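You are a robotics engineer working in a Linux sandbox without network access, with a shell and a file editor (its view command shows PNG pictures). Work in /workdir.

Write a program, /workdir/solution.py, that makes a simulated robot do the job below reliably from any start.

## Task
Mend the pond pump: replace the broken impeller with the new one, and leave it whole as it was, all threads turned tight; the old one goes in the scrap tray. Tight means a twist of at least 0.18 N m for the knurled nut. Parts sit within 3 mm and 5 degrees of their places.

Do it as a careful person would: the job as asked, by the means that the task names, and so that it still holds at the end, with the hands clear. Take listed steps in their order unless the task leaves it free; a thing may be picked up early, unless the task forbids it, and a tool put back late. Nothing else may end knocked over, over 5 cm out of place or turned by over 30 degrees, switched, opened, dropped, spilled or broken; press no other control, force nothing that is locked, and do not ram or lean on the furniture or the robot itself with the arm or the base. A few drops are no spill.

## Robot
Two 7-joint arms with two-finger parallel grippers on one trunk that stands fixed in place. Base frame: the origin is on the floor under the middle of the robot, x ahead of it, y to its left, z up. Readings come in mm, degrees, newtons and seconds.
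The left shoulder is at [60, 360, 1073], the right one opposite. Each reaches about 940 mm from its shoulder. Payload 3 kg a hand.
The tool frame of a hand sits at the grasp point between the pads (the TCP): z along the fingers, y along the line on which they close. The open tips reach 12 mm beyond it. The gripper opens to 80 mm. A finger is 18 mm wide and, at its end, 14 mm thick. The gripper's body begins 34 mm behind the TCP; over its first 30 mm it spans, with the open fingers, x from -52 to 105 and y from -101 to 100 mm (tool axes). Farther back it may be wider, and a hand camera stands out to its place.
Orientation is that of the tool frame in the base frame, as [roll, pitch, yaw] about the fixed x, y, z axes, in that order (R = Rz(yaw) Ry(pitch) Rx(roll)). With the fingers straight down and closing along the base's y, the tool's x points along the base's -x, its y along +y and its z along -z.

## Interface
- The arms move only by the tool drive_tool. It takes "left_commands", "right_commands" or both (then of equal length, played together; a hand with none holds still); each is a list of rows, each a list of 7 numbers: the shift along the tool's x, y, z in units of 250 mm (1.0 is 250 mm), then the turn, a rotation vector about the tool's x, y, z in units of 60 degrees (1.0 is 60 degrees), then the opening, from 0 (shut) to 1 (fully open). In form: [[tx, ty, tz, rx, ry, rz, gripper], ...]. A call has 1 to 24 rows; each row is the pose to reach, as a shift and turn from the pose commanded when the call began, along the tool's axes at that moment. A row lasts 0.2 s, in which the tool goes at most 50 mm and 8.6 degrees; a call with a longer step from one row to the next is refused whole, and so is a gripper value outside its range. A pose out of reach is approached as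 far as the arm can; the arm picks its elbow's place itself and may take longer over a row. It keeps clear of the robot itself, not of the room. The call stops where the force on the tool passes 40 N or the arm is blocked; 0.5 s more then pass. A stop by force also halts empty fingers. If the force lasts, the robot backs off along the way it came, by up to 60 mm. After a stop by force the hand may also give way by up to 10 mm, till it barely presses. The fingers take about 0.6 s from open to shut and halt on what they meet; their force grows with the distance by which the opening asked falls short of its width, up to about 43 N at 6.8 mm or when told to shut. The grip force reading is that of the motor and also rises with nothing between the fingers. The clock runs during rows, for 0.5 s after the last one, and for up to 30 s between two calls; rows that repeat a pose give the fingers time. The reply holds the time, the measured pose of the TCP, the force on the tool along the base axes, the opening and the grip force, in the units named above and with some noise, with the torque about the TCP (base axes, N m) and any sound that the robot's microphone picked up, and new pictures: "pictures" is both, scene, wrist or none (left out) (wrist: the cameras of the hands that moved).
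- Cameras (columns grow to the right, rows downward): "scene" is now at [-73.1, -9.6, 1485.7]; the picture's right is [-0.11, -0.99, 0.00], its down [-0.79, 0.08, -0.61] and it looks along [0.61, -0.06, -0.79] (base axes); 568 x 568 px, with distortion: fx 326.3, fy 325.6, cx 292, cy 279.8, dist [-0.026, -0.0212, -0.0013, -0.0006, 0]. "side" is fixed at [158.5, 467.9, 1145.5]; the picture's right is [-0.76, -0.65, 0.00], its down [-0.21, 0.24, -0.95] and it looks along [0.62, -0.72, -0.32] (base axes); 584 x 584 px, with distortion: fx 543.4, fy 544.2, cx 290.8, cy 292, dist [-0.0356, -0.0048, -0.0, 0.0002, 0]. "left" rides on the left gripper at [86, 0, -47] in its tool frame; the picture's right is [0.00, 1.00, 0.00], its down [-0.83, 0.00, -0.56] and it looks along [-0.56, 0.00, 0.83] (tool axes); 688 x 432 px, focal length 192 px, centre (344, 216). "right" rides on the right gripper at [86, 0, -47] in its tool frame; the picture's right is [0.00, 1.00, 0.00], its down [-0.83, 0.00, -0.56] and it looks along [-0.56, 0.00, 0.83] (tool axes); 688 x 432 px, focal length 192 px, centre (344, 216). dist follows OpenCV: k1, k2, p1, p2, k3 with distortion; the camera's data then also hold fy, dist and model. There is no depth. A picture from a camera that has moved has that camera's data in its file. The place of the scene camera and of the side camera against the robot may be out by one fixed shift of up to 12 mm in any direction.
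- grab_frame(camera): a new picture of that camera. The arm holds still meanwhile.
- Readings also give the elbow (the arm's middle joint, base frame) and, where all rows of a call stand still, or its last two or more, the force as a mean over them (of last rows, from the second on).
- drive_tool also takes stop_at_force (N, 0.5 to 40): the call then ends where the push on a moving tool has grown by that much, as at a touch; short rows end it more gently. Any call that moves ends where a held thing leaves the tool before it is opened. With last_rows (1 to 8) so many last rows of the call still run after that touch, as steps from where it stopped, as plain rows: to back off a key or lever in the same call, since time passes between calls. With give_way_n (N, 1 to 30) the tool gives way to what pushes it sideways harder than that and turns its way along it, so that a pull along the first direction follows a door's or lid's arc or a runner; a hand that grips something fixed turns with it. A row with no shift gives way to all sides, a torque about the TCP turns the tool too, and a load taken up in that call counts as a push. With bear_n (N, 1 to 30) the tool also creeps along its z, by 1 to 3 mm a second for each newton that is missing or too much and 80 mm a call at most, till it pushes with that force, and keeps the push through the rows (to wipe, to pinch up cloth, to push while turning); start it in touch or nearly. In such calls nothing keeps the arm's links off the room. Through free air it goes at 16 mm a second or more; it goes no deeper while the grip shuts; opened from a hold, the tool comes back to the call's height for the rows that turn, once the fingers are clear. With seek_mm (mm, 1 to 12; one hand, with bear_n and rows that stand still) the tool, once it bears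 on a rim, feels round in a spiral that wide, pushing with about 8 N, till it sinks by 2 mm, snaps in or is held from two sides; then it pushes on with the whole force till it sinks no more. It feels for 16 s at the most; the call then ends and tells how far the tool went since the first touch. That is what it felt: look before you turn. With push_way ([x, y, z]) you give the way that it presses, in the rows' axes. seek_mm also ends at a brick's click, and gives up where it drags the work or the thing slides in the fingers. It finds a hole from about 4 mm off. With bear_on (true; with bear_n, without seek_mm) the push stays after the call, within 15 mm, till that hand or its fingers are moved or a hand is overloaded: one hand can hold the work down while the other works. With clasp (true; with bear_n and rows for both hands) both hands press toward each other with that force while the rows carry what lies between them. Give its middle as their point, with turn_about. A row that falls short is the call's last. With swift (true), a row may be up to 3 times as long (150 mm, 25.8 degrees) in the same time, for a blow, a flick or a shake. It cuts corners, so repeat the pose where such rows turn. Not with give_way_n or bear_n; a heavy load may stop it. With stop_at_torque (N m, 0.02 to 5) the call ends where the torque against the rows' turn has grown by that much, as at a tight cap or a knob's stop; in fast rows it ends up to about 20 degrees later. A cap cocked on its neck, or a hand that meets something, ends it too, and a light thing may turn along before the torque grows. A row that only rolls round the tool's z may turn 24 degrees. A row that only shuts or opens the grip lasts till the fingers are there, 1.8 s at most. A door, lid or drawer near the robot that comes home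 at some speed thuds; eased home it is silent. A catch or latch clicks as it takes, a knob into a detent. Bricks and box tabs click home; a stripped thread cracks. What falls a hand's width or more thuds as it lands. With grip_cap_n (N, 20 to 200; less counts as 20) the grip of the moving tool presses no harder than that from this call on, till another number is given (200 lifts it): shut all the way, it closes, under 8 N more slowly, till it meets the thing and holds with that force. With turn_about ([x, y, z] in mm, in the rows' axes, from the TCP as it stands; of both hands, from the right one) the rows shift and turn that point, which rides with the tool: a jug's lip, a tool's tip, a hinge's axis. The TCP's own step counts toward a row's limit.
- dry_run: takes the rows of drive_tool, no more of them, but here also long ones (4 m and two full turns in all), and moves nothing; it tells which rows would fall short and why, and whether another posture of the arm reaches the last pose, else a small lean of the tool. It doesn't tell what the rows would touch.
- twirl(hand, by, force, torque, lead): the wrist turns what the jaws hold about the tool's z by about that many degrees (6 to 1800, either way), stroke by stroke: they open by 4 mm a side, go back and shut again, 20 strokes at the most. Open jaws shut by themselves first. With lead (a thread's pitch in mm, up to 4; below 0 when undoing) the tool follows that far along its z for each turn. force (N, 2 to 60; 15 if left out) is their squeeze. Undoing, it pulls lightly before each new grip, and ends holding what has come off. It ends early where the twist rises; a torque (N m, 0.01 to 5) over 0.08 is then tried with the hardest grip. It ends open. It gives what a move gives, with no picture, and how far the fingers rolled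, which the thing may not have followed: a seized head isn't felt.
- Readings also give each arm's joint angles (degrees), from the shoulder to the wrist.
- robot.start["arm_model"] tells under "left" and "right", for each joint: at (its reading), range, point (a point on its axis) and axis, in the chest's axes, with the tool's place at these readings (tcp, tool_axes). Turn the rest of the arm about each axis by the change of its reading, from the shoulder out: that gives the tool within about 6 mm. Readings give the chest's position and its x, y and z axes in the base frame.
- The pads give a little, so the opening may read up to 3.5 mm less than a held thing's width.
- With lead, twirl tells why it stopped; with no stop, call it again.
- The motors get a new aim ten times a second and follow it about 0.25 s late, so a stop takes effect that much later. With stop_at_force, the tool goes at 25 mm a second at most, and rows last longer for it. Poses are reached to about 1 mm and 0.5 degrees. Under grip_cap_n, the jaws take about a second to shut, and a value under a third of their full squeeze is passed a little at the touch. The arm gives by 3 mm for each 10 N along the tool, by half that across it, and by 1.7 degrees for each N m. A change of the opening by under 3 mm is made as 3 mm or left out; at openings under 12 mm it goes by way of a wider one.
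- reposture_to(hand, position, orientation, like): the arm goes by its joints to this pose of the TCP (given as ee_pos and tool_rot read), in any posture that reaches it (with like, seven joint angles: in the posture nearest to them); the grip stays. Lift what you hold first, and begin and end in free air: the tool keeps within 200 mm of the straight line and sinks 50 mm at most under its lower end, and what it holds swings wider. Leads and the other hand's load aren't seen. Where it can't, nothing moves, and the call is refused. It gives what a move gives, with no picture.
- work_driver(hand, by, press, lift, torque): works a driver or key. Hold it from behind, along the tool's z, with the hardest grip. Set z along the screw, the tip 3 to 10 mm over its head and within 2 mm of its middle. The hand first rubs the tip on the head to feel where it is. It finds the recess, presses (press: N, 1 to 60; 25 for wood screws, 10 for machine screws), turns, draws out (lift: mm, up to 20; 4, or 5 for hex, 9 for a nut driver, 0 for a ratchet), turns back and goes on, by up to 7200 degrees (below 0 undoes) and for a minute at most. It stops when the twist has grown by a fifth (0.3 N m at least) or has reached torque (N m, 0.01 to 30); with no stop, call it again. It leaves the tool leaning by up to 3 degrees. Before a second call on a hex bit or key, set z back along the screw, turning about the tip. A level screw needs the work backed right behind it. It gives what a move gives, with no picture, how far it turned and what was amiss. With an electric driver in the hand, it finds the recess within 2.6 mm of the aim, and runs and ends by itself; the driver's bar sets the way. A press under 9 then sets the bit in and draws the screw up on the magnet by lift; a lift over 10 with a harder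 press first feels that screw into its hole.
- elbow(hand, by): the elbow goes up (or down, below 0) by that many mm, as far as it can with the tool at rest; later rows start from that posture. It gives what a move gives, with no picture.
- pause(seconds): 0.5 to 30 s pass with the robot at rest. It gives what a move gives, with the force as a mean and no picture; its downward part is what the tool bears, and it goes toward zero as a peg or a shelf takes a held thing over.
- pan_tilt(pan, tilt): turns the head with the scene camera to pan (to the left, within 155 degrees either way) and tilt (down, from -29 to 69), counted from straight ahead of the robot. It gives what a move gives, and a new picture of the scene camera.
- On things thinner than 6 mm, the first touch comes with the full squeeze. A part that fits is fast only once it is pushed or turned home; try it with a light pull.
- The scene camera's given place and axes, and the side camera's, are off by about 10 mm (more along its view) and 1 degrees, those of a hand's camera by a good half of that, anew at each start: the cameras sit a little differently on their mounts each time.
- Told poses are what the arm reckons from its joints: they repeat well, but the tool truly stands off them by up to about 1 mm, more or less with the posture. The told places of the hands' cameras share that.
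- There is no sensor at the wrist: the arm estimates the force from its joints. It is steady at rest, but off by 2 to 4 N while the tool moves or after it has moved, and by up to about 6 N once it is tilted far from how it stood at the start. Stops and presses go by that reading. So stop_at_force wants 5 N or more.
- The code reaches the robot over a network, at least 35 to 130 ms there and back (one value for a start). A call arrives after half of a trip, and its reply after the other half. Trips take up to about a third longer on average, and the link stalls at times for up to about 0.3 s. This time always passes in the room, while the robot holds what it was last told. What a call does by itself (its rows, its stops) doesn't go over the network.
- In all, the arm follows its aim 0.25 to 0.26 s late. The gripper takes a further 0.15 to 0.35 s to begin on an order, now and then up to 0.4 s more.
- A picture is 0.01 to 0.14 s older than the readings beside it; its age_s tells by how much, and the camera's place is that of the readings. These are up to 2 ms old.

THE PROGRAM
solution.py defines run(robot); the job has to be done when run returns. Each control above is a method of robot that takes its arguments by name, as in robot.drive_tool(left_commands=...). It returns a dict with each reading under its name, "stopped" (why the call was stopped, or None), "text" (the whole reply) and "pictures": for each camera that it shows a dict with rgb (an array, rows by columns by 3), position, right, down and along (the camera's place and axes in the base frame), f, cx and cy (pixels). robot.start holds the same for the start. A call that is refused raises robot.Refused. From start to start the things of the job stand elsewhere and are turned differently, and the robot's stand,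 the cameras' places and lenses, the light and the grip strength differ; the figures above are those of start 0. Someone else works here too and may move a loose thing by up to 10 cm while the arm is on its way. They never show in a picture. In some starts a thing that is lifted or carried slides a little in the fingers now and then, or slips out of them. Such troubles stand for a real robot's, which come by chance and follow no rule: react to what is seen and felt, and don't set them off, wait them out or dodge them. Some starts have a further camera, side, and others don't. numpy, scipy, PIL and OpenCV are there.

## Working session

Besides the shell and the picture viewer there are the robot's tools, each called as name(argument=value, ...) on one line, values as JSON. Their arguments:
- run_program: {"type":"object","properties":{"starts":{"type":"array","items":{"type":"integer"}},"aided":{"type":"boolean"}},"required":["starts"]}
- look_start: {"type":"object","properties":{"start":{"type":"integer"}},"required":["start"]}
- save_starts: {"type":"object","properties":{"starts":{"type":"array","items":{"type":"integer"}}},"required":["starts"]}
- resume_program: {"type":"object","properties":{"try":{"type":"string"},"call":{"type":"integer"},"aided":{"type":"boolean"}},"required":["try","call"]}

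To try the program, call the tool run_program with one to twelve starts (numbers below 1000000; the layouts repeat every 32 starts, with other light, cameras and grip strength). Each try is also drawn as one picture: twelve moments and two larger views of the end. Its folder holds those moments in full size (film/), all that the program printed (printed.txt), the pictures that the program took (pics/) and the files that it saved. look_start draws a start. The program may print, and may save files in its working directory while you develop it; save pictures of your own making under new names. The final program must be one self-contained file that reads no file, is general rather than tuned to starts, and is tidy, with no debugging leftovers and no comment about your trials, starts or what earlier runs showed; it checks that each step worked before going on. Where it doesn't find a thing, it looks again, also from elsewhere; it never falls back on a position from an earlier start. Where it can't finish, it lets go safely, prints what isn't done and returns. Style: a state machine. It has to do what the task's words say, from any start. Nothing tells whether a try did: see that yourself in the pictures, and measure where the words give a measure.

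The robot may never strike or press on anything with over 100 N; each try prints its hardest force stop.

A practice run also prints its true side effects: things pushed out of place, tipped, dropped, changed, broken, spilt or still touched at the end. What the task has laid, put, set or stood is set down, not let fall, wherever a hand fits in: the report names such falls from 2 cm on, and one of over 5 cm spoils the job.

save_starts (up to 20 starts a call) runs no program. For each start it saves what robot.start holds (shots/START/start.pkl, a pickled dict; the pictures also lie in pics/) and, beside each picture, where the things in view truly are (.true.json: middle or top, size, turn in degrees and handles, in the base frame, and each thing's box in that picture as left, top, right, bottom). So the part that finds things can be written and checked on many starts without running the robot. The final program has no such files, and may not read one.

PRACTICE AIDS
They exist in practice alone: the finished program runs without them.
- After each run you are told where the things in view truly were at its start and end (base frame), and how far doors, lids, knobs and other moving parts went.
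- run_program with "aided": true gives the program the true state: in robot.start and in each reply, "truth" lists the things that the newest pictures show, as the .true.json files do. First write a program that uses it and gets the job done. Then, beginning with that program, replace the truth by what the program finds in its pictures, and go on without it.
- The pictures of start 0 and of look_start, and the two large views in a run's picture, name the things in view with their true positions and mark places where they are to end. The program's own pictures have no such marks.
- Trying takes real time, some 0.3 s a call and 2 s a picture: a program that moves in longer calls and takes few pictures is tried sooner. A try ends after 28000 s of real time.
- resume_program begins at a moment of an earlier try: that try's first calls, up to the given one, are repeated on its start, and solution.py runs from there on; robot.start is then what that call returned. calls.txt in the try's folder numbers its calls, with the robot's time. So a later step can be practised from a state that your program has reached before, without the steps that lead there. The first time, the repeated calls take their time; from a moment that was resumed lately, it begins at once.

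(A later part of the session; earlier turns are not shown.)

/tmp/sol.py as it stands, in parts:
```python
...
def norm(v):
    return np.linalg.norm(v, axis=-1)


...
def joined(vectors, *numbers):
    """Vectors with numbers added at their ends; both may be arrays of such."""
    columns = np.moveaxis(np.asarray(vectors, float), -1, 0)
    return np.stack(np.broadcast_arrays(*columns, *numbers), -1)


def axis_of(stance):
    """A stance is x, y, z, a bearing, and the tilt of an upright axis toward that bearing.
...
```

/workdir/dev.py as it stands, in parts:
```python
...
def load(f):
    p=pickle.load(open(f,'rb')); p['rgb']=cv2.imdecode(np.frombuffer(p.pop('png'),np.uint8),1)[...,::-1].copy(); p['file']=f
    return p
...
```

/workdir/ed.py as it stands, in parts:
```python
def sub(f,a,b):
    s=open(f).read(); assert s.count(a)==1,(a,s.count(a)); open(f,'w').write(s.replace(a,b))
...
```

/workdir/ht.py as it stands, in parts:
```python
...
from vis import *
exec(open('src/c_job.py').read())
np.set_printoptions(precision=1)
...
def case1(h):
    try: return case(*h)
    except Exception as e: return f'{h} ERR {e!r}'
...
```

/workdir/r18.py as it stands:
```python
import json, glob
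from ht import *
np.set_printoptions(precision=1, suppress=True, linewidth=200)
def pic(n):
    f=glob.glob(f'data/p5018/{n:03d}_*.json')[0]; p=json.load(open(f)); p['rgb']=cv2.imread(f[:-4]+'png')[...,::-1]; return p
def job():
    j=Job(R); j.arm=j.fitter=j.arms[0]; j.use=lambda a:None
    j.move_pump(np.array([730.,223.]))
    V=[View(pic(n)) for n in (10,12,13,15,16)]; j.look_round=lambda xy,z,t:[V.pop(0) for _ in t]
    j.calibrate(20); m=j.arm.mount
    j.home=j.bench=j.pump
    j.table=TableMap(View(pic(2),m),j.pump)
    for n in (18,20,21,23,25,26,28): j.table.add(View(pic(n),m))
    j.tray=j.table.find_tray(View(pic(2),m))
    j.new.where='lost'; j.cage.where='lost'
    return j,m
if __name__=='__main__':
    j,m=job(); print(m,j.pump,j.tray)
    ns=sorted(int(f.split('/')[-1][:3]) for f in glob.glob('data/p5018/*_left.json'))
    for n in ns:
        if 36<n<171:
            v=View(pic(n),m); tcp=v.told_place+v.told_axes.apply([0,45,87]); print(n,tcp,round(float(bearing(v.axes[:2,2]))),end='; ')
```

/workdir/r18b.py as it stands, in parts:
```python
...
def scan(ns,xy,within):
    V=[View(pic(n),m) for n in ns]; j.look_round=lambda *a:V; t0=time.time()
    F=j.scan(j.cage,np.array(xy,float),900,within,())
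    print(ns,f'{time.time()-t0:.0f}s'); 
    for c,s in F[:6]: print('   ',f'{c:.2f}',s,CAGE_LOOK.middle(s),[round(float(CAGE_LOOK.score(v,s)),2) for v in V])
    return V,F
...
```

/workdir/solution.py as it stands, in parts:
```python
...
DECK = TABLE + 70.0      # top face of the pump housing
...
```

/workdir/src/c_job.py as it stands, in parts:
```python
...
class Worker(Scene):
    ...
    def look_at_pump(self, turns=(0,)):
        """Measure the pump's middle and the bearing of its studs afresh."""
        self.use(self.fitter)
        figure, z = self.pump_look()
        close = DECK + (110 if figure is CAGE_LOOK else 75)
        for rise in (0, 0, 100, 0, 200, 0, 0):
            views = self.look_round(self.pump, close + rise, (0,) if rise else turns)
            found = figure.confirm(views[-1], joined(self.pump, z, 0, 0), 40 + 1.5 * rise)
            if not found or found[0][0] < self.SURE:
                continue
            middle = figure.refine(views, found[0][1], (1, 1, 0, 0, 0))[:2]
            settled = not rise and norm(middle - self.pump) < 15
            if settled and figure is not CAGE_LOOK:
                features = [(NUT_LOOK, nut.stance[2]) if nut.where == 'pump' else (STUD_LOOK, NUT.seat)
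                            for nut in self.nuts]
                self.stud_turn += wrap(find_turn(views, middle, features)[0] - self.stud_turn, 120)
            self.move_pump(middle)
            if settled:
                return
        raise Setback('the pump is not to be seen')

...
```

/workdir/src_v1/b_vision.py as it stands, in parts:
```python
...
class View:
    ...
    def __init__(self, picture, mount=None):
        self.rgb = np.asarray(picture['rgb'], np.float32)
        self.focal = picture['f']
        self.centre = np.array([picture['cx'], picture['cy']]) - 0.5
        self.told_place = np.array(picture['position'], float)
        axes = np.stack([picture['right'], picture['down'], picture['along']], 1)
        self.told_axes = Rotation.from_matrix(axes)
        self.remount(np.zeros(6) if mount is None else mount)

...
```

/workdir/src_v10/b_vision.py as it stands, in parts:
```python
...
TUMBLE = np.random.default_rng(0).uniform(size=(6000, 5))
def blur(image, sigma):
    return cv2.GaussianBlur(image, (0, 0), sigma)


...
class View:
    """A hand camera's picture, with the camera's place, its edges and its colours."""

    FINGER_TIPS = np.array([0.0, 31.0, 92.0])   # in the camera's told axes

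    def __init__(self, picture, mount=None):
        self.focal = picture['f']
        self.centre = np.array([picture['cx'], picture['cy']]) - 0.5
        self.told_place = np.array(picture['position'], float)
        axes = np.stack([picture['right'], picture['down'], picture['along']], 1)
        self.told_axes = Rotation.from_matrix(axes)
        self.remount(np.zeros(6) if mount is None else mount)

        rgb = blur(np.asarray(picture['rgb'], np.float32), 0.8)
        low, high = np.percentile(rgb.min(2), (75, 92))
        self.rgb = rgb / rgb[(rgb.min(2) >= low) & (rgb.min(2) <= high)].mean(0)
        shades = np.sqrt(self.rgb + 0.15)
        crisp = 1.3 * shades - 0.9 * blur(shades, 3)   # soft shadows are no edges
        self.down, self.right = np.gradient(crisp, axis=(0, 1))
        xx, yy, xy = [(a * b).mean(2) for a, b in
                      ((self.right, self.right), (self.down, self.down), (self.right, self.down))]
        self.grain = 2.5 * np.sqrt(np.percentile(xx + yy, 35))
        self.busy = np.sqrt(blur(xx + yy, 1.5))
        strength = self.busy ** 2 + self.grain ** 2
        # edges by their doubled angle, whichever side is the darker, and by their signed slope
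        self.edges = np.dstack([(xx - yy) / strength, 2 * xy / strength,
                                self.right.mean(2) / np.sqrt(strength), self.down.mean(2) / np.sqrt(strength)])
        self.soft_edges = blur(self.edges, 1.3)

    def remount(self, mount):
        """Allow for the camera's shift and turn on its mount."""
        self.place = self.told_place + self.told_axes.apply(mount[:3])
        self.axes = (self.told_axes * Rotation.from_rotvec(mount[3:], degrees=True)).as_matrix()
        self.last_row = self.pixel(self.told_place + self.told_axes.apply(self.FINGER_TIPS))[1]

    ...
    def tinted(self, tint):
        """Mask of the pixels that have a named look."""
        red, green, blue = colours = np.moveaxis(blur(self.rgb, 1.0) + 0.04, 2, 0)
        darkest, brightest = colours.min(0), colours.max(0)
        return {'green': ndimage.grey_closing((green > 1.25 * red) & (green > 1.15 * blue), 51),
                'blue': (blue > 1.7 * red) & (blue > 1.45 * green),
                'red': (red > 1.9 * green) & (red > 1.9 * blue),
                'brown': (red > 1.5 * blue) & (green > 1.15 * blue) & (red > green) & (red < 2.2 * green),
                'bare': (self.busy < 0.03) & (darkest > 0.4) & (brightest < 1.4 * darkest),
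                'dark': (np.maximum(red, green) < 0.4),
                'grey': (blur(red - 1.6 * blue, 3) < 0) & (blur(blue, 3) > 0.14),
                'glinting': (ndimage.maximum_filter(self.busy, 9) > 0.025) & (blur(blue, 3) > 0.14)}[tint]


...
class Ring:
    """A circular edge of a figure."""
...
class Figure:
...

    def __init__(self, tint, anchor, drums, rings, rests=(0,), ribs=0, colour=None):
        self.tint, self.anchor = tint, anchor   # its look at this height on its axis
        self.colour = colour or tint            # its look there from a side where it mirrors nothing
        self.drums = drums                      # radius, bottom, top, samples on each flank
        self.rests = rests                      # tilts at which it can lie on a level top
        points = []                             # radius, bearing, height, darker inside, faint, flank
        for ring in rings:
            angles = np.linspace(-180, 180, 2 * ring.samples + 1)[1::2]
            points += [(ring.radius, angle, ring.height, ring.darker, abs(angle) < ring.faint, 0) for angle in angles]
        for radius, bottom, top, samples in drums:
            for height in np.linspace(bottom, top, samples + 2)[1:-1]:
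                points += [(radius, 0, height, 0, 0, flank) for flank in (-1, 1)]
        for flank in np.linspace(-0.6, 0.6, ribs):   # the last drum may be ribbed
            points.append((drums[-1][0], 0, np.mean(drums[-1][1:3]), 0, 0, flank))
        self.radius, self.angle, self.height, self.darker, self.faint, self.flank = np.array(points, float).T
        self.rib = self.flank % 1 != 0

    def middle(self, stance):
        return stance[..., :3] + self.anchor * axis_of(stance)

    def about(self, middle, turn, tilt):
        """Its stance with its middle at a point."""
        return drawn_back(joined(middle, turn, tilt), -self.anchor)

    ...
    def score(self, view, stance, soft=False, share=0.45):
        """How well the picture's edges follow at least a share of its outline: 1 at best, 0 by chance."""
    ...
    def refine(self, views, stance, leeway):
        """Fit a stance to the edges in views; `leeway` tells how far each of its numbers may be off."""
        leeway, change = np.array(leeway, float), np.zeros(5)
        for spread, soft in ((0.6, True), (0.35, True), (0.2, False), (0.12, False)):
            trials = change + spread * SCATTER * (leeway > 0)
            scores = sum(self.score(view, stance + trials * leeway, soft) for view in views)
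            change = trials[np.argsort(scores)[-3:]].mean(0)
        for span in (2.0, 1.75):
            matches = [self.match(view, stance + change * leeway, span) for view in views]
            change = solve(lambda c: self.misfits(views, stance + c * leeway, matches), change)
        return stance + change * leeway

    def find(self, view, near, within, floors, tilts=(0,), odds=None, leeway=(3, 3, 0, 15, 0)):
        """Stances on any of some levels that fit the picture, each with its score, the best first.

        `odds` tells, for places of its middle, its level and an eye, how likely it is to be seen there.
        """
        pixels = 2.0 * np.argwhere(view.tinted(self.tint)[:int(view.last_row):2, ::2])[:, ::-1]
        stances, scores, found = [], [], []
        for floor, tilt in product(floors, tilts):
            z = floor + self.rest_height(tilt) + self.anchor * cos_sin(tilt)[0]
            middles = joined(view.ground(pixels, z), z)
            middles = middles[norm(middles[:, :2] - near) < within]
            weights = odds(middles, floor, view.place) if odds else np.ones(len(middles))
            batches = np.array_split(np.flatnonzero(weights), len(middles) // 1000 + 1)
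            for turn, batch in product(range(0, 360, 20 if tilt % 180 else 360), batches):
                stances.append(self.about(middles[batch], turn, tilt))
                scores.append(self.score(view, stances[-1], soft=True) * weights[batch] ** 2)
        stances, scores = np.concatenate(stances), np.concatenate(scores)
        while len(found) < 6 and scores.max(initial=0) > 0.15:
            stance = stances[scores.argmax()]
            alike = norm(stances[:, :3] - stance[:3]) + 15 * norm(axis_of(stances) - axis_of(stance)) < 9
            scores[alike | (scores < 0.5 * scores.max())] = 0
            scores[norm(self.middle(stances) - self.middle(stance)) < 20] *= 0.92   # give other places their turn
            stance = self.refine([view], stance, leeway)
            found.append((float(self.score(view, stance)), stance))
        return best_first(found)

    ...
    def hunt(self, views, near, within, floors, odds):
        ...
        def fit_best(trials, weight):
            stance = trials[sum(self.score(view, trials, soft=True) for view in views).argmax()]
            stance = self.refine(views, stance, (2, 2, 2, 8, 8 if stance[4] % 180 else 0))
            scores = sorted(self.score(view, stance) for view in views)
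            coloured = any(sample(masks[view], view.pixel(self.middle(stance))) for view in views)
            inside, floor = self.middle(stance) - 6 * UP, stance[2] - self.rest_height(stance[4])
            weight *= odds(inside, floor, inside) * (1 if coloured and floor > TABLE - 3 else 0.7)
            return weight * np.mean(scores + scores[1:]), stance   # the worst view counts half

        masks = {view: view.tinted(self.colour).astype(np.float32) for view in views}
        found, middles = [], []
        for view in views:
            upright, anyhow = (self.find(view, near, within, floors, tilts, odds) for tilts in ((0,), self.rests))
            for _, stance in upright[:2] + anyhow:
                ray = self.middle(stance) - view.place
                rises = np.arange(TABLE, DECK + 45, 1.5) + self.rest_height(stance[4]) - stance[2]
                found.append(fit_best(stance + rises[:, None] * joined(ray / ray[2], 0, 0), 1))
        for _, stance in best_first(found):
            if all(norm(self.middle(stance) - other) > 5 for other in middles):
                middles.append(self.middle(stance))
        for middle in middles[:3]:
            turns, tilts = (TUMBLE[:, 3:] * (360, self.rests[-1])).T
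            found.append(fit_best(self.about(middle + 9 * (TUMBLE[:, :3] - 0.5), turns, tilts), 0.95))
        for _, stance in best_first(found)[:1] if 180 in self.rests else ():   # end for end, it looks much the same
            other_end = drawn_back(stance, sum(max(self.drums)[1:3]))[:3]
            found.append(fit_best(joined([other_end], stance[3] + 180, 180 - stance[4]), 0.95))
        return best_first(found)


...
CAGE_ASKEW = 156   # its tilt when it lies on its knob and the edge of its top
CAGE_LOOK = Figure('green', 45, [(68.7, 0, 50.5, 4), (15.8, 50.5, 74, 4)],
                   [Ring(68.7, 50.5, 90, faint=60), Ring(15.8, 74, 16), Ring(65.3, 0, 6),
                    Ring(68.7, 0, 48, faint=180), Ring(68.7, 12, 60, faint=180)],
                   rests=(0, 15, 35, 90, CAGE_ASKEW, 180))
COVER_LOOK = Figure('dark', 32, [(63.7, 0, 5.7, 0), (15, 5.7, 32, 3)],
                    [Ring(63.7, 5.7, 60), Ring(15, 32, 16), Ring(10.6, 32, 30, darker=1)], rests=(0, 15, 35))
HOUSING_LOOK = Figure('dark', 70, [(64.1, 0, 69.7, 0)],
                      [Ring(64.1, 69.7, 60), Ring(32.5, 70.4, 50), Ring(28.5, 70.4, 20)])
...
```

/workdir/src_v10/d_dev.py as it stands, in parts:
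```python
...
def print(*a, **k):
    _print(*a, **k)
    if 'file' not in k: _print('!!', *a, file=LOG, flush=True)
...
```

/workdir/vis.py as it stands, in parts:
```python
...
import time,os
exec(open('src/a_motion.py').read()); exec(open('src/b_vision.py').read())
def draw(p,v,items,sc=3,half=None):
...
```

```bash
cd /workdir && python3 - <<'EOF'
from ed import *
f='src/b_vision.py'
sub(f,'''    """A hand camera's picture, with the camera's place, its edges and its colours."""
''','''    """A hand camera's picture, maybe shrunk by some factor, with the camera's place, its edges and its colours."""
''')
sub(f,'''    def __init__(self, picture, mount=None):
        self.focal = picture['f']
        self.centre = np.array([picture['cx'], picture['cy']]) - 0.5
''','''    def __init__(self, picture, mount=None, shrink=1):
        self.picture, self.shrink = picture, shrink
        self.focal = picture['f'] / shrink
        self.centre = np.array([picture['cx'], picture['cy']]) / shrink - 0.5
''')
sub(f,'''        rgb = blur(np.asarray(picture['rgb'], np.float32), 0.8)
''','''        rgb = np.asarray(picture['rgb'], np.float32)
        rgb = blur(cv2.resize(rgb, None, fx=1 / shrink, fy=1 / shrink, interpolation=cv2.INTER_AREA), 0.8)
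''')
sub(f,'''        self.place = self.told_place + self.told_axes.apply(mount[:3])
''','''        self.mount = mount
        self.place = self.told_place + self.told_axes.apply(mount[:3])
''')
sub(f,"(green > 1.15 * blue), 51),","(green > 1.15 * blue), 51 // self.shrink),")
sub(f,'''        self.rests = rests                      # tilts at which it can lie on a level top
''','''        self.rests = rests                      # tilts at which it can lie on a level top
        self.shrink = shrink                    # pictures are shrunk this much for a first search
''')
sub(f,"rests=(0,), ribs=0, colour=None):","rests=(0,), ribs=0, colour=None, shrink=1):")
sub(f,'''            alike = norm(stances[:, :3] - stance[:3]) + 15 * norm(axis_of(stances) - axis_of(stance)) < 9
''','''            alike = norm(stances[:, :3] - stance[:3]) / view.shrink + 15 * norm(axis_of(stances) - axis_of(stance)) < 9
''')
sub(f,'''            scores[norm(self.middle(stances) - self.middle(stance)) < 20] *= 0.92   # give other places their turn
            stance = self.refine([view], stance, leeway)
''','''            nearby = norm(self.middle(stances) - self.middle(stance)) < 20 * view.shrink
            scores[nearby] *= 0.92   # give other places their turn
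            stance = self.refine([view], stance, leeway)
''')
sub(f,'''        leeway, change = np.array(leeway, float), np.zeros(5)
''','''        leeway, change = leeway * joined([views[0].shrink] * 3, 1, 1), np.zeros(5)
''')
sub(f,'''            stance = trials[sum(self.score(view, trials, soft=True) for view in views).argmax()]
            stance = self.refine(views, stance, (2, 2, 2, 8, 8 if stance[4] % 180 else 0))
''','''            stance = trials[sum(self.score(view, trials, soft=True) for view in stages[0]).argmax()]
            for stage in stages:
                stance = self.refine(stage, stance, (2, 2, 2, 8, 8 if stance[4] % 180 else 0))
''')
sub(f,'''        found, middles = [], []
        for view in views:
''','''        stages = [[View(view.picture, view.mount, shrink) for view in views]
                  for shrink in (4, 2) if shrink <= self.shrink] + [views]
        found, middles = [], []
        for view in stages[0]:
''')
sub(f,"if all(norm(self.middle(stance) - other) > 5 for other in middles):","if all(norm(self.middle(stance) - other) > 5 * self.shrink for other in middles):")
sub(f,'''            found.append(fit_best(self.about(middle + 9 * (TUMBLE[:, :3] - 0.5), turns, tilts), 0.95))
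''','''            found.append(fit_best(self.about(middle + 9 * self.shrink * (TUMBLE[:, :3] - 0.5), turns, tilts), 0.95))
''')
sub(f,"rests=(0, 15, 35, 90, CAGE_ASKEW, 180))","rests=(0, 15, 35, 55, 90, CAGE_ASKEW, 180), shrink=4)")
sub(f,'''Ring(10.6, 32, 30, darker=1)], rests=(0, 15, 35))''','''Ring(10.6, 32, 30, darker=1)],
                    rests=(0, 15, 35, 55), shrink=4)''')
EOF
cat > hb.py <<'EOF'
import sys
from r18 import *
S="020_start33:24,26,30 020_start37:53,55 020_start39:212,214 021_start72:51,53 021_start74:16,18 021_start86:21,23 021_start91:16,18,58,60 024_start131:21,23 024_start134:91,93 024_start143:48,50,83,85 027_start131:7,12,14 030_start131:10,12,16 032_start2012:16,18,81,84,111,113 032_start2013:16,18 032_start2018:26,28,97,99 032_start2021:24,26 033_start2012:16,18,30 033_start2013:90,93,99 033_start2031:83,85 033_start2037:22,24 036_start3028:16,18 036_start3030:101,103 033_start2040:16,18,23,26,29,34"
want={(a.split(':')[0],int(n)) for a in S.split() for n in a.split(':')[1].split(',')}
H=[h for h in pickle.load(open('data/hunts.pkl','rb')) if (h[0][5:],h[1][0]) in want and h[2] in sys.argv[1]]
def one(h):
    if isinstance(h[0],str): return case1(h)
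    ns,xy,w=h; V=[View(pic(n),m) for n in ns]; j.look_round=lambda *a:V; t0=time.time()
    F=j.scan(j.cage,np.array(xy,float),900,w,())
    return f'{ns} {time.time()-t0:.0f}s '+' '.join(f'{c:.2f}{s}' for c,s in F[:1])+' next '+' '.join([f'{c:.2f}' for c,s in F if norm(s[:3]-F[0][1][:3])>40][:1])
if 'x' in sys.argv[1]:
    j,m=job()
    H=[((37,39),(715,291),180),((44,46,47),(708,249),60),((48,50),(715,291),400),((66,68,69),(719,299),60),((100,101),(715,291),180),((102,104,105),(720,286),60),((110,111),(715,291),400),((148,150,151),(720,286),60),((73,75,76),(720,334),60)]+H
from multiprocessing import Pool
cv2.setNumThreads(1)
with Pool(2) as pool:
    for r in pool.imap(one,H,1): print(' '.join(r.split()),flush=True)
EOF
export OMP_NUM_THREADS=1 OPENBLAS_NUM_THREADS=1; time timeout 570 python3 hb.py greendarkx | tee /tmp/hb1.txt
```

```text
(37, 39) 21s 0.91[724.8 255.7 799.9 98.5 59.5] next 0.41
(44, 46, 47) 25s 0.84[724.4 255.7 800.4 98.1 59.3] next 0.30
(48, 50) 19s 0.90[724.8 255.7 800.2 98.5 59.4] next 0.55
(66, 68, 69) 29s 0.91[724.6 255.7 800.4 98.2 59.6] next 0.25
(100, 101) 21s 0.91[725.6 250.4 796.2 98.2 53.7] next 0.40
(102, 104, 105) 30s 0.92[725.4 250.5 796.3 98. 53.6] next 0.25
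(110, 111) 19s 0.90[725.5 250.4 796.3 98.2 53.8] next 0.56
(148, 150, 151) 29s 0.91[725.3 250.2 796.2 98.4 53.8] next 0.25
(73, 75, 76) 28s 0.88[724.8 255.6 800.1 98.2 59.5] next 0.30
020_start33 24x2 dark 7s 0.83 [672. 162.2 844.9] t4 | err 1.5 t4 next 0.22
020_start33 26x3 dark 10s 0.83 [671.8 162.5 844.6] t4 | err 1.4 t4 next 0.29
020_start33 30x3 dark 9s 0.90 [800.6 259.2 756.4] t0 | err 0.6 t0 next 0.22
020_start37 53x2 dark 8s 0.97 [639.2 489.9 756.1] t0 | err 1.0 t0 next 0.54
020_start37 55x3 dark 9s 0.91 [638.8 489.7 756.3] t0 | err 0.8 t0 next 0.23
020_start39 212x2 green 14s 0.97 [ 763.6 -436.1 777. ] t0 | err 1.0 t0 next 0.00
020_start39 214x3 green 24s 0.95 [ 763.6 -436.4 777. ] t0 | err 0.8 t0 next 0.13
021_start72 51x2 dark 7s 0.84 [ 647.7 -215.1 765.1] t7 | err 0.3 t8 next 0.43
021_start72 53x3 dark 9s 0.79 [ 647.9 -215.3 765.3] t8 | err 0.5 t8 next 0.20
021_start74 16x2 green 20s 0.87 [683.3 40.3 840.8] t0 | err 0.7 t0 next 0.37
021_start74 18x3 green 26s 0.84 [683.2 40.1 840.9] t0 | err 0.8 t0 next 0.44
021_start86 21x2 green 19s 0.82 [ 794.1 -129.3 816.1] t48 | err 1.9 t49 next 0.55
021_start86 23x3 green 28s 0.75 [ 793.8 -129.7 816.7] t48 | err 1.3 t49 next 0.32
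021_start91 16x2 green 20s 0.97 [ 696.6 -142.1 814.1] t42 | err 3.1 t44 next 0.78
021_start91 18x3 green 30s 0.94 [ 696.6 -142.4 814.5] t42 | err 2.7 t44 next 0.66
021_start91 58x2 dark 6s 0.82 [ 656.3 -143.3 786.7] t30 | err 2.5 t30 next 0.38
021_start91 60x3 dark 9s 0.85 [ 656.3 -143.5 786.5] t30 | err 2.3 t30 next 0.00
024_start131 21x2 green 16s 0.85 [ 784.7 -264.7 784.6] t178 | err 2.1 t180 next 0.43
024_start131 23x3 green 21s 0.87 [ 785.7 -265.3 783.6] t180 | err 0.8 t180 next 0.00
024_start134 91x2 green 12s 1.01 [ 610.4 -428.4 792.1] t14 | err 0.7 t13 next 0.00
024_start134 93x3 green 21s 0.97 [ 610.6 -429.4 792.3] t13 | err 0.8 t13 next 0.44
024_start143 48x2 dark 7s 0.83 [732.2 274.6 754.7] t0 | err 2.4 t0 next 0.56
024_start143 50x3 dark 10s 0.89 [731.3 274.6 756. ] t0 | err 1.6 t0 next 0.25
024_start143 83x2 green 13s 1.04 [757. 432.4 777.2] t0 | err 1.4 t0 next 0.31
024_start143 85x3 green 22s 1.06 [757.2 432.1 777. ] t0 | err 1.2 t0 next 0.00
027_start131 7x3 green 23s 1.02 [ 760.9 -531.8 779.8] t156 | err 0.8 t156 next 0.45
027_start131 12x2 green 15s 0.98 [ 761. -532. 779.8] t156 | err 1.1 t156 next 0.42
027_start131 14x3 green 20s 1.01 [ 761.2 -532.1 779.9] t156 | err 0.2 t156 next 0.00
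030_start131 10x2 green 14s 0.80 [ 790.7 -474.4 777.3] t180 | err 0.8 t180 next 0.48
030_start131 12x3 green 25s 0.91 [ 790.1 -474.3 777.6] t180 | err 0.7 t180 next 0.00
030_start131 16x3 green 20s 0.83 [ 788.5 -485. 810.3] t89 | err 0.6 t90 next 0.36
032_start2012 16x2 green 12s 0.37 [802.8 91.7 887.6] t54 | no truth
032_start2012 18x3 green 24s 1.02 [698.5 410.7 777.5] t179 | err 0.8 t180 next 0.00
032_start2012 81x3 green 20s 0.91 [724. 486.4 810. ] t89 | err 0.4 t90 next 0.33
032_start2012 84x2 green 17s 0.71 [724.5 485.9 810.1] t90 | err 0.5 t90 next 0.39
032_start2012 111x2 green 13s 0.76 [727.6 494.1 811.6] t89 | err 3.8 t90 next 0.45
032_start2012 113x3 green 22s 0.87 [728.2 493.6 808.5] t90 | err 1.4 t90 next 0.23
032_start2013 16x2 green 15s 0.92 [ 668.9 -205.5 779.6] t176 | err 1.9 t178 next 0.45
032_start2013 18x3 green 25s 0.97 [ 667.9 -207.6 777.8] t180 | err 0.9 t180 next 0.00
032_start2018 26x2 dark 7s 0.96 [702.6 33. 754.9] t0 | err 1.2 t0 next 0.54
032_start2018 28x3 dark 9s 0.87 [701.9 33.3 756.7] t1 | err 1.3 t0 next 0.18
032_start2018 97x2 green 15s 1.03 [767.2 361.7 790.3] t11 | err 0.9 t11 next 0.66
032_start2018 99x3 green 20s 1.02 [767.5 361.7 790. ] t11 | err 0.6 t11 next 0.38
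032_start2021 24x2 dark 6s 0.82 [702.3 365.4 826.1] t0 | err 0.7 t0 next 0.35
032_start2021 26x3 dark 9s 0.85 [702.6 365.5 826.1] t0 | err 0.8 t0 next 0.24
033_start2012 16x2 green 12s 0.53 [730.2 413.4 782.2] t158 | no truth
033_start2012 18x3 green 0s none
033_start2012 30x3 green 22s 0.81 [713.8 571.1 809.2] t90 | err 1.1 t90 next 0.32
033_start2013 90x3 green 21s 0.83 [ 694.2 -488. 809.5] t90 | err 0.6 t90 next 0.33
033_start2013 93x2 green 16s 0.77 [ 694. -488.2 810.1] t90 | err 0.2 t90 next 0.47
033_start2013 99x2 green 17s 1.04 [630.7 158.1 777.2] t0 | err 0.7 t0 next 0.22
033_start2031 83x2 green 14s 0.89 [638.4 421. 784.2] t6 | err 0.5 t6 next 0.43
033_start2031 85x3 green 20s 0.89 [638.4 420.7 784.2] t6 | err 0.5 t6 next 0.00
033_start2037 22x2 green 14s 1.01 [735.7 464.3 783.3] t5 | err 1.0 t5 next 0.00
real	9m30.020s
user	0m17.486s
sys	0m1.808s
```

```bash
cd /workdir && python3 - <<'EOF'
s=open('hb.py').read()
s=s.replace("from multiprocessing import Pool","""if 'y' in sys.argv[1]:
    j,m=job()
    H=[((40,42,43),(895,268),60),((51,53,54),(990,362),60),((55,57,58),(985,228),60),((59,61,62),(900,265),160),((80,82,83),(900,470),200),((86,88,89),(800,700),200),((106,108,109),(898,268),60),((112,114,115),(990,362),60)]+[h for h in H if h[0]>='data/033_start2037']
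from multiprocessing import Pool""")
open('hb.py','w').write(s)
EOF
export OMP_NUM_THREADS=1 OPENBLAS_NUM_THREADS=1; time timeout 570 python3 hb.py greendarky | tee /tmp/hb2.txt
```

```text
(40, 42, 43) 17s 0.39[973. 263.9 829.7 179.2 93.2] next 0.29
(51, 53, 54) 18s 0.39[1011.3 361.5 780.7 166. 37.6] next 0.38
(55, 57, 58) 19s 0.39[986.2 215.2 812.7 153.5 184.2] next 0.33
(59, 61, 62) 25s 0.39[1004.3 385.7 808.8 175. 73.3] next 0.36
(80, 82, 83) 21s 0.75[724.9 255.4 798.8 99.6 59. ] next 0.39
(86, 88, 89) 11s 0.23[962.8 824.4 770. 325.2 20.7] next 0.18
(106, 108, 109) 18s 0.33[973.8 257. 814.4 179.2 93.1] next 0.28
(112, 114, 115) 19s 0.40[1011.3 361.5 782.7 164.6 38.6] next 0.38
033_start2037 22x2 green 14s 1.01 [735.7 464.3 783.3] t5 | err 1.0 t5 next 0.00
033_start2037 24x3 green 20s 0.98 [735.7 464.4 783.4] t5 | err 1.0 t5 next 0.51
033_start2040 16x2 green 6s 0.49 [ 818.6 -133.7 865.9] t107 | no truth
033_start2040 18x3 green 1s none
033_start2040 23x3 green 1s none
033_start2040 26x3 green 1s none
033_start2040 29x3 green 0s none
033_start2040 34x3 green 16s 0.25 [ 912.7 -413.3 798.2] t56 | no truth
036_start3028 16x2 green 26s 0.85 [792.5 64.8 840.5] t0 | err 1.1 t0 next 0.40
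036_start3028 18x3 green 31s 0.83 [792.7 64.8 840.3] t0 | err 1.3 t0 next 0.25
036_start3030 101x2 green 11s 0.98 [ 768.5 -408. 791.7] t13 | err 0.6 t13 next 0.49
036_start3030 103x3 green 22s 0.90 [ 768.3 -407.5 792. ] t13 | err 0.6 t13 next 0.40
real	2m55.635s
user	4m51.545s
sys	0m12.121s
```

```bash
cd /workdir && python3 - <<'EOF'
from ed import *
f='src/c_job.py'
sub(f,'''        close = DECK + (110 if figure is CAGE_LOOK else 75)
''','''        close = DECK + {'pump': 110, 'lost': 130}.get(self.cage.where, 75)   # a lost cage may hang on the pump
''')
sub('src/b_vision.py',"self.rests = rests                      # tilts at which it can lie on a level top","self.rests = rests                      # tilts at which it can lie or lean")
EOF
cat src/[a-c]_*.py > solution.py; awk 'length>120{print FILENAME": "FNR}' solution.py; python3 -m pyflakes solution.py; diff solution.py final_v10.py; export OMP_NUM_THREADS=1 OPENBLAS_NUM_THREADS=1; timeout 200 python3 ht.py "'036_' in d and t in ('blue','glinting','brown') and len(g)==3" | head -30 | cut -c1-130; ./ff.sh 0 32 0 | tail -5
```

```text
285c285
<     """A hand camera's picture, maybe shrunk by some factor, with the camera's place, its edges and its colours."""
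---
>     """A hand camera's picture, with the camera's place, its edges and its colours."""
289,292c289,291
<     def __init__(self, picture, mount=None, shrink=1):
<         self.picture, self.shrink = picture, shrink
<         self.focal = picture['f'] / shrink
<         self.centre = np.array([picture['cx'], picture['cy']]) / shrink - 0.5
---
>     def __init__(self, picture, mount=None):
>         self.focal = picture['f']
>         self.centre = np.array([picture['cx'], picture['cy']]) - 0.5
298,299c297
<         rgb = np.asarray(picture['rgb'], np.float32)
<         rgb = blur(cv2.resize(rgb, None, fx=1 / shrink, fy=1 / shrink, interpolation=cv2.INTER_AREA), 0.8)
---
>         rgb = blur(np.asarray(picture['rgb'], np.float32), 0.8)
317d314
<         self.mount = mount
335c332
<         return {'green': ndimage.grey_closing((green > 1.25 * red) & (green > 1.15 * blue), 51 // self.shrink),
---
>         return {'green': ndimage.grey_closing((green > 1.25 * red) & (green > 1.15 * blue), 51),
362c359
<     def __init__(self, tint, anchor, drums, rings, rests=(0,), ribs=0, colour=None, shrink=1):
---
>     def __init__(self, tint, anchor, drums, rings, rests=(0,), ribs=0, colour=None):
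366,367c363
<         self.rests = rests                      # tilts at which it can lie or lean
<         self.shrink = shrink                    # pictures are shrunk this much for a first search
---
>         self.rests = rests                      # tilts at which it can lie on a level top
453c449
<         leeway, change = leeway * joined([views[0].shrink] * 3, 1, 1), np.zeros(5)
---
>         leeway, change = np.array(leeway, float), np.zeros(5)
482c478
<             alike = norm(stances[:, :3] - stance[:3]) / view.shrink + 15 * norm(axis_of(stances) - axis_of(stance)) < 9
---
>             alike = norm(stances[:, :3] - stance[:3]) + 15 * norm(axis_of(stances) - axis_of(stance)) < 9
484,485c480
<             nearby = norm(self.middle(stances) - self.middle(stance)) < 20 * view.shrink
<             scores[nearby] *= 0.92   # give other places their turn
---
>             scores[norm(self.middle(stances) - self.middle(stance)) < 20] *= 0.92   # give other places their turn
504,506c499,500
<             stance = trials[sum(self.score(view, trials, soft=True) for view in stages[0]).argmax()]
<             for stage in stages:
<                 stance = self.refine(stage, stance, (2, 2, 2, 8, 8 if stance[4] % 180 else 0))
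---
>             stance = trials[sum(self.score(view, trials, soft=True) for view in views).argmax()]
>             stance = self.refine(views, stance, (2, 2, 2, 8, 8 if stance[4] % 180 else 0))
514,515d507
<         stages = [[View(view.picture, view.mount, shrink) for view in views]
<                   for shrink in (4, 2) if shrink <= self.shrink] + [views]
517c509
<         for view in stages[0]:
---
>         for view in views:
524c516
<             if all(norm(self.middle(stance) - other) > 5 * self.shrink for other in middles):
---
>             if all(norm(self.middle(stance) - other) > 5 for other in middles):
528c520
<             found.append(fit_best(self.about(middle + 9 * self.shrink * (TUMBLE[:, :3] - 0.5), turns, tilts), 0.95))
---
>             found.append(fit_best(self.about(middle + 9 * (TUMBLE[:, :3] - 0.5), turns, tilts), 0.95))
642c634
<                    rests=(0, 15, 35, 55, 90, CAGE_ASKEW, 180), shrink=4)
---
>                    rests=(0, 15, 35, 90, CAGE_ASKEW, 180))
644,645c636
<                     [Ring(63.7, 5.7, 60), Ring(15, 32, 16), Ring(10.6, 32, 30, darker=1)],
<                     rests=(0, 15, 35, 55), shrink=4)
---
>                     [Ring(63.7, 5.7, 60), Ring(15, 32, 16), Ring(10.6, 32, 30, darker=1)], rests=(0, 15, 35))
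1145c1136
<         close = DECK + {'pump': 110, 'lost': 130}.get(self.cage.where, 75)   # a lost cage may hang on the pump
---
>         close = DECK + (110 if figure is CAGE_LOOK else 75)
036_start3021 12x3 blue 13s 0.75 [706.3 271.1 774. ] t0 | err 1.3 t0 next 0.17
036_start3021 34x3 brown 11s 0.72 [ 761.3 -138.1 761.7] t71 | err 1.3 t70 next 0.29
036_start3021 46x3 blue 15s 0.65 [708.8 203.5 761.1] t69 | err 1.0 t70 next 0.22
036_start3021 50x3 blue 14s 0.83 [731. 263.7 773.8] t0 | err 0.7 t0 next 0.25
036_start3021 67x3 glint 10s 0.82 [774.3 214.1 749. ] t4 | err 1.6 t0 next 0.00
036_start3021 71x3 glint 9s 0.86 [753.8 259.9 749.2] t3 | err 1.5 t0 next 0.00
036_start3022 12x3 blue 12s 0.76 [761.5 409.5 773.8] t0 | err 0.7 t0 next 0.25
036_start3022 27x3 brown 12s 0.66 [728.3 104. 821.9] t31 | err 0.9 t32 next 0.29
036_start3022 31x3 brown 13s 0.69 [814.1 215. 762.1] t69 | err 1.1 t70 next 0.23
036_start3022 37x3 brown 13s 0.72 [707.2 -62. 762.7] t70 | err 1.9 t70 next 0.29
036_start3022 54x3 blue 11s 0.81 [721.7 452.2 762.6] t70 | err 1.6 t70 next 0.25
036_start3023 12x3 blue 12s 0.71 [658.9 450.3 773.9] t0 | err 0.7 t0 next 0.25
036_start3023 27x3 brown 15s 0.70 [664.2 97.7 844. ] t0 | err 0.4 t0 next 0.32
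036_start3023 31x3 brown 13s 0.82 [666.4 -12.5 774. ] t0 | err 0.6 t0 next 0.20
036_start3023 48x3 blue 11s 0.73 [683.3 236.6 766.1] t130 | err 1.4 t129 next 0.23
036_start3023 52x3 blue 10s 0.89 [604.1 544.5 766.2] t128 | err 1.6 t128 next 0.21
036_start3023 56x3 blue 11s 0.84 [601.1 531.6 761.7] t71 | err 0.8 t71 next 0.22
036_start3023 60x3 blue 15s 0.80 [682.6 -19.4 773.7] t0 | err 0.7 t0 next 0.00
036_start3023 77x3 glint 18s 0.76 [653.9 231.3 748.5] t0 | err 0.6 t0 next 0.21
036_start3023 81x3 glint 10s 0.87 [777.8 285.9 748.8] t0 | err 0.8 t0 next 0.16
036_start3024 12x3 blue 11s 0.68 [711.9 239.9 774. ] t0 | err 0.9 t0 next 0.32
036_start3024 28x3 brown 14s 0.75 [ 694.4 -176.6 762.5] t71 | err 1.7 t70 next 0.30
036_start3024 40x3 blue 12s 0.78 [666.1 116.1 773.1] t0 | err 0.9 t0 next 0.00
036_start3024 57x3 glint 9s 0.89 [ 757.2 -173.3 748.9] t0 | err 1.9 t0 next 0.00
036_start3024 71x3 glint 11s 1.00 [606.8 54.1 748.6] t0 | err 1.3 t0 next 0.00
036_start3024 75x3 glint 9s 0.83 [ 602.4 -268.2 748.9] t0 | err 1.3 t0 next 0.22
036_start3025 12x3 blue 11s 0.73 [686.5 324.8 774. ] t0 | err 1.0 t0 next 0.27
036_start3025 27x3 glint 26s 0.72 [697.1 140. 824.9] t0 | err 1.3 t0 next 0.32
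036_start3025 32x3 glint 11s 0.88 [618.8 380. 748.9] t0 | err 1.3 t0 next 0.00
036_start3025 39x3 brown 13s 0.62 [726.3 110.5 796.2] t0 | err 0.6 t0 next 0.30
21 OK 479 calls 68 pics 976s cpu 11
      hand hits board @new_in.install.set_aside.pick.reach_round
      hand hits board @new_in.install.set_aside.pick.reach_round.creep
      hand hits board @new_in.install.set_aside.pick.shut_on.jaws
32 OK
python3.13: No module named pyflakes
```

```bash
cd /workdir && cp solution.py final_v11.py && cp -r src src_v11 && rm -rf runs/044_*/pics && python3 -c "import ast;ast.parse(open('solution.py').read())"
```

```text
(no output)
```

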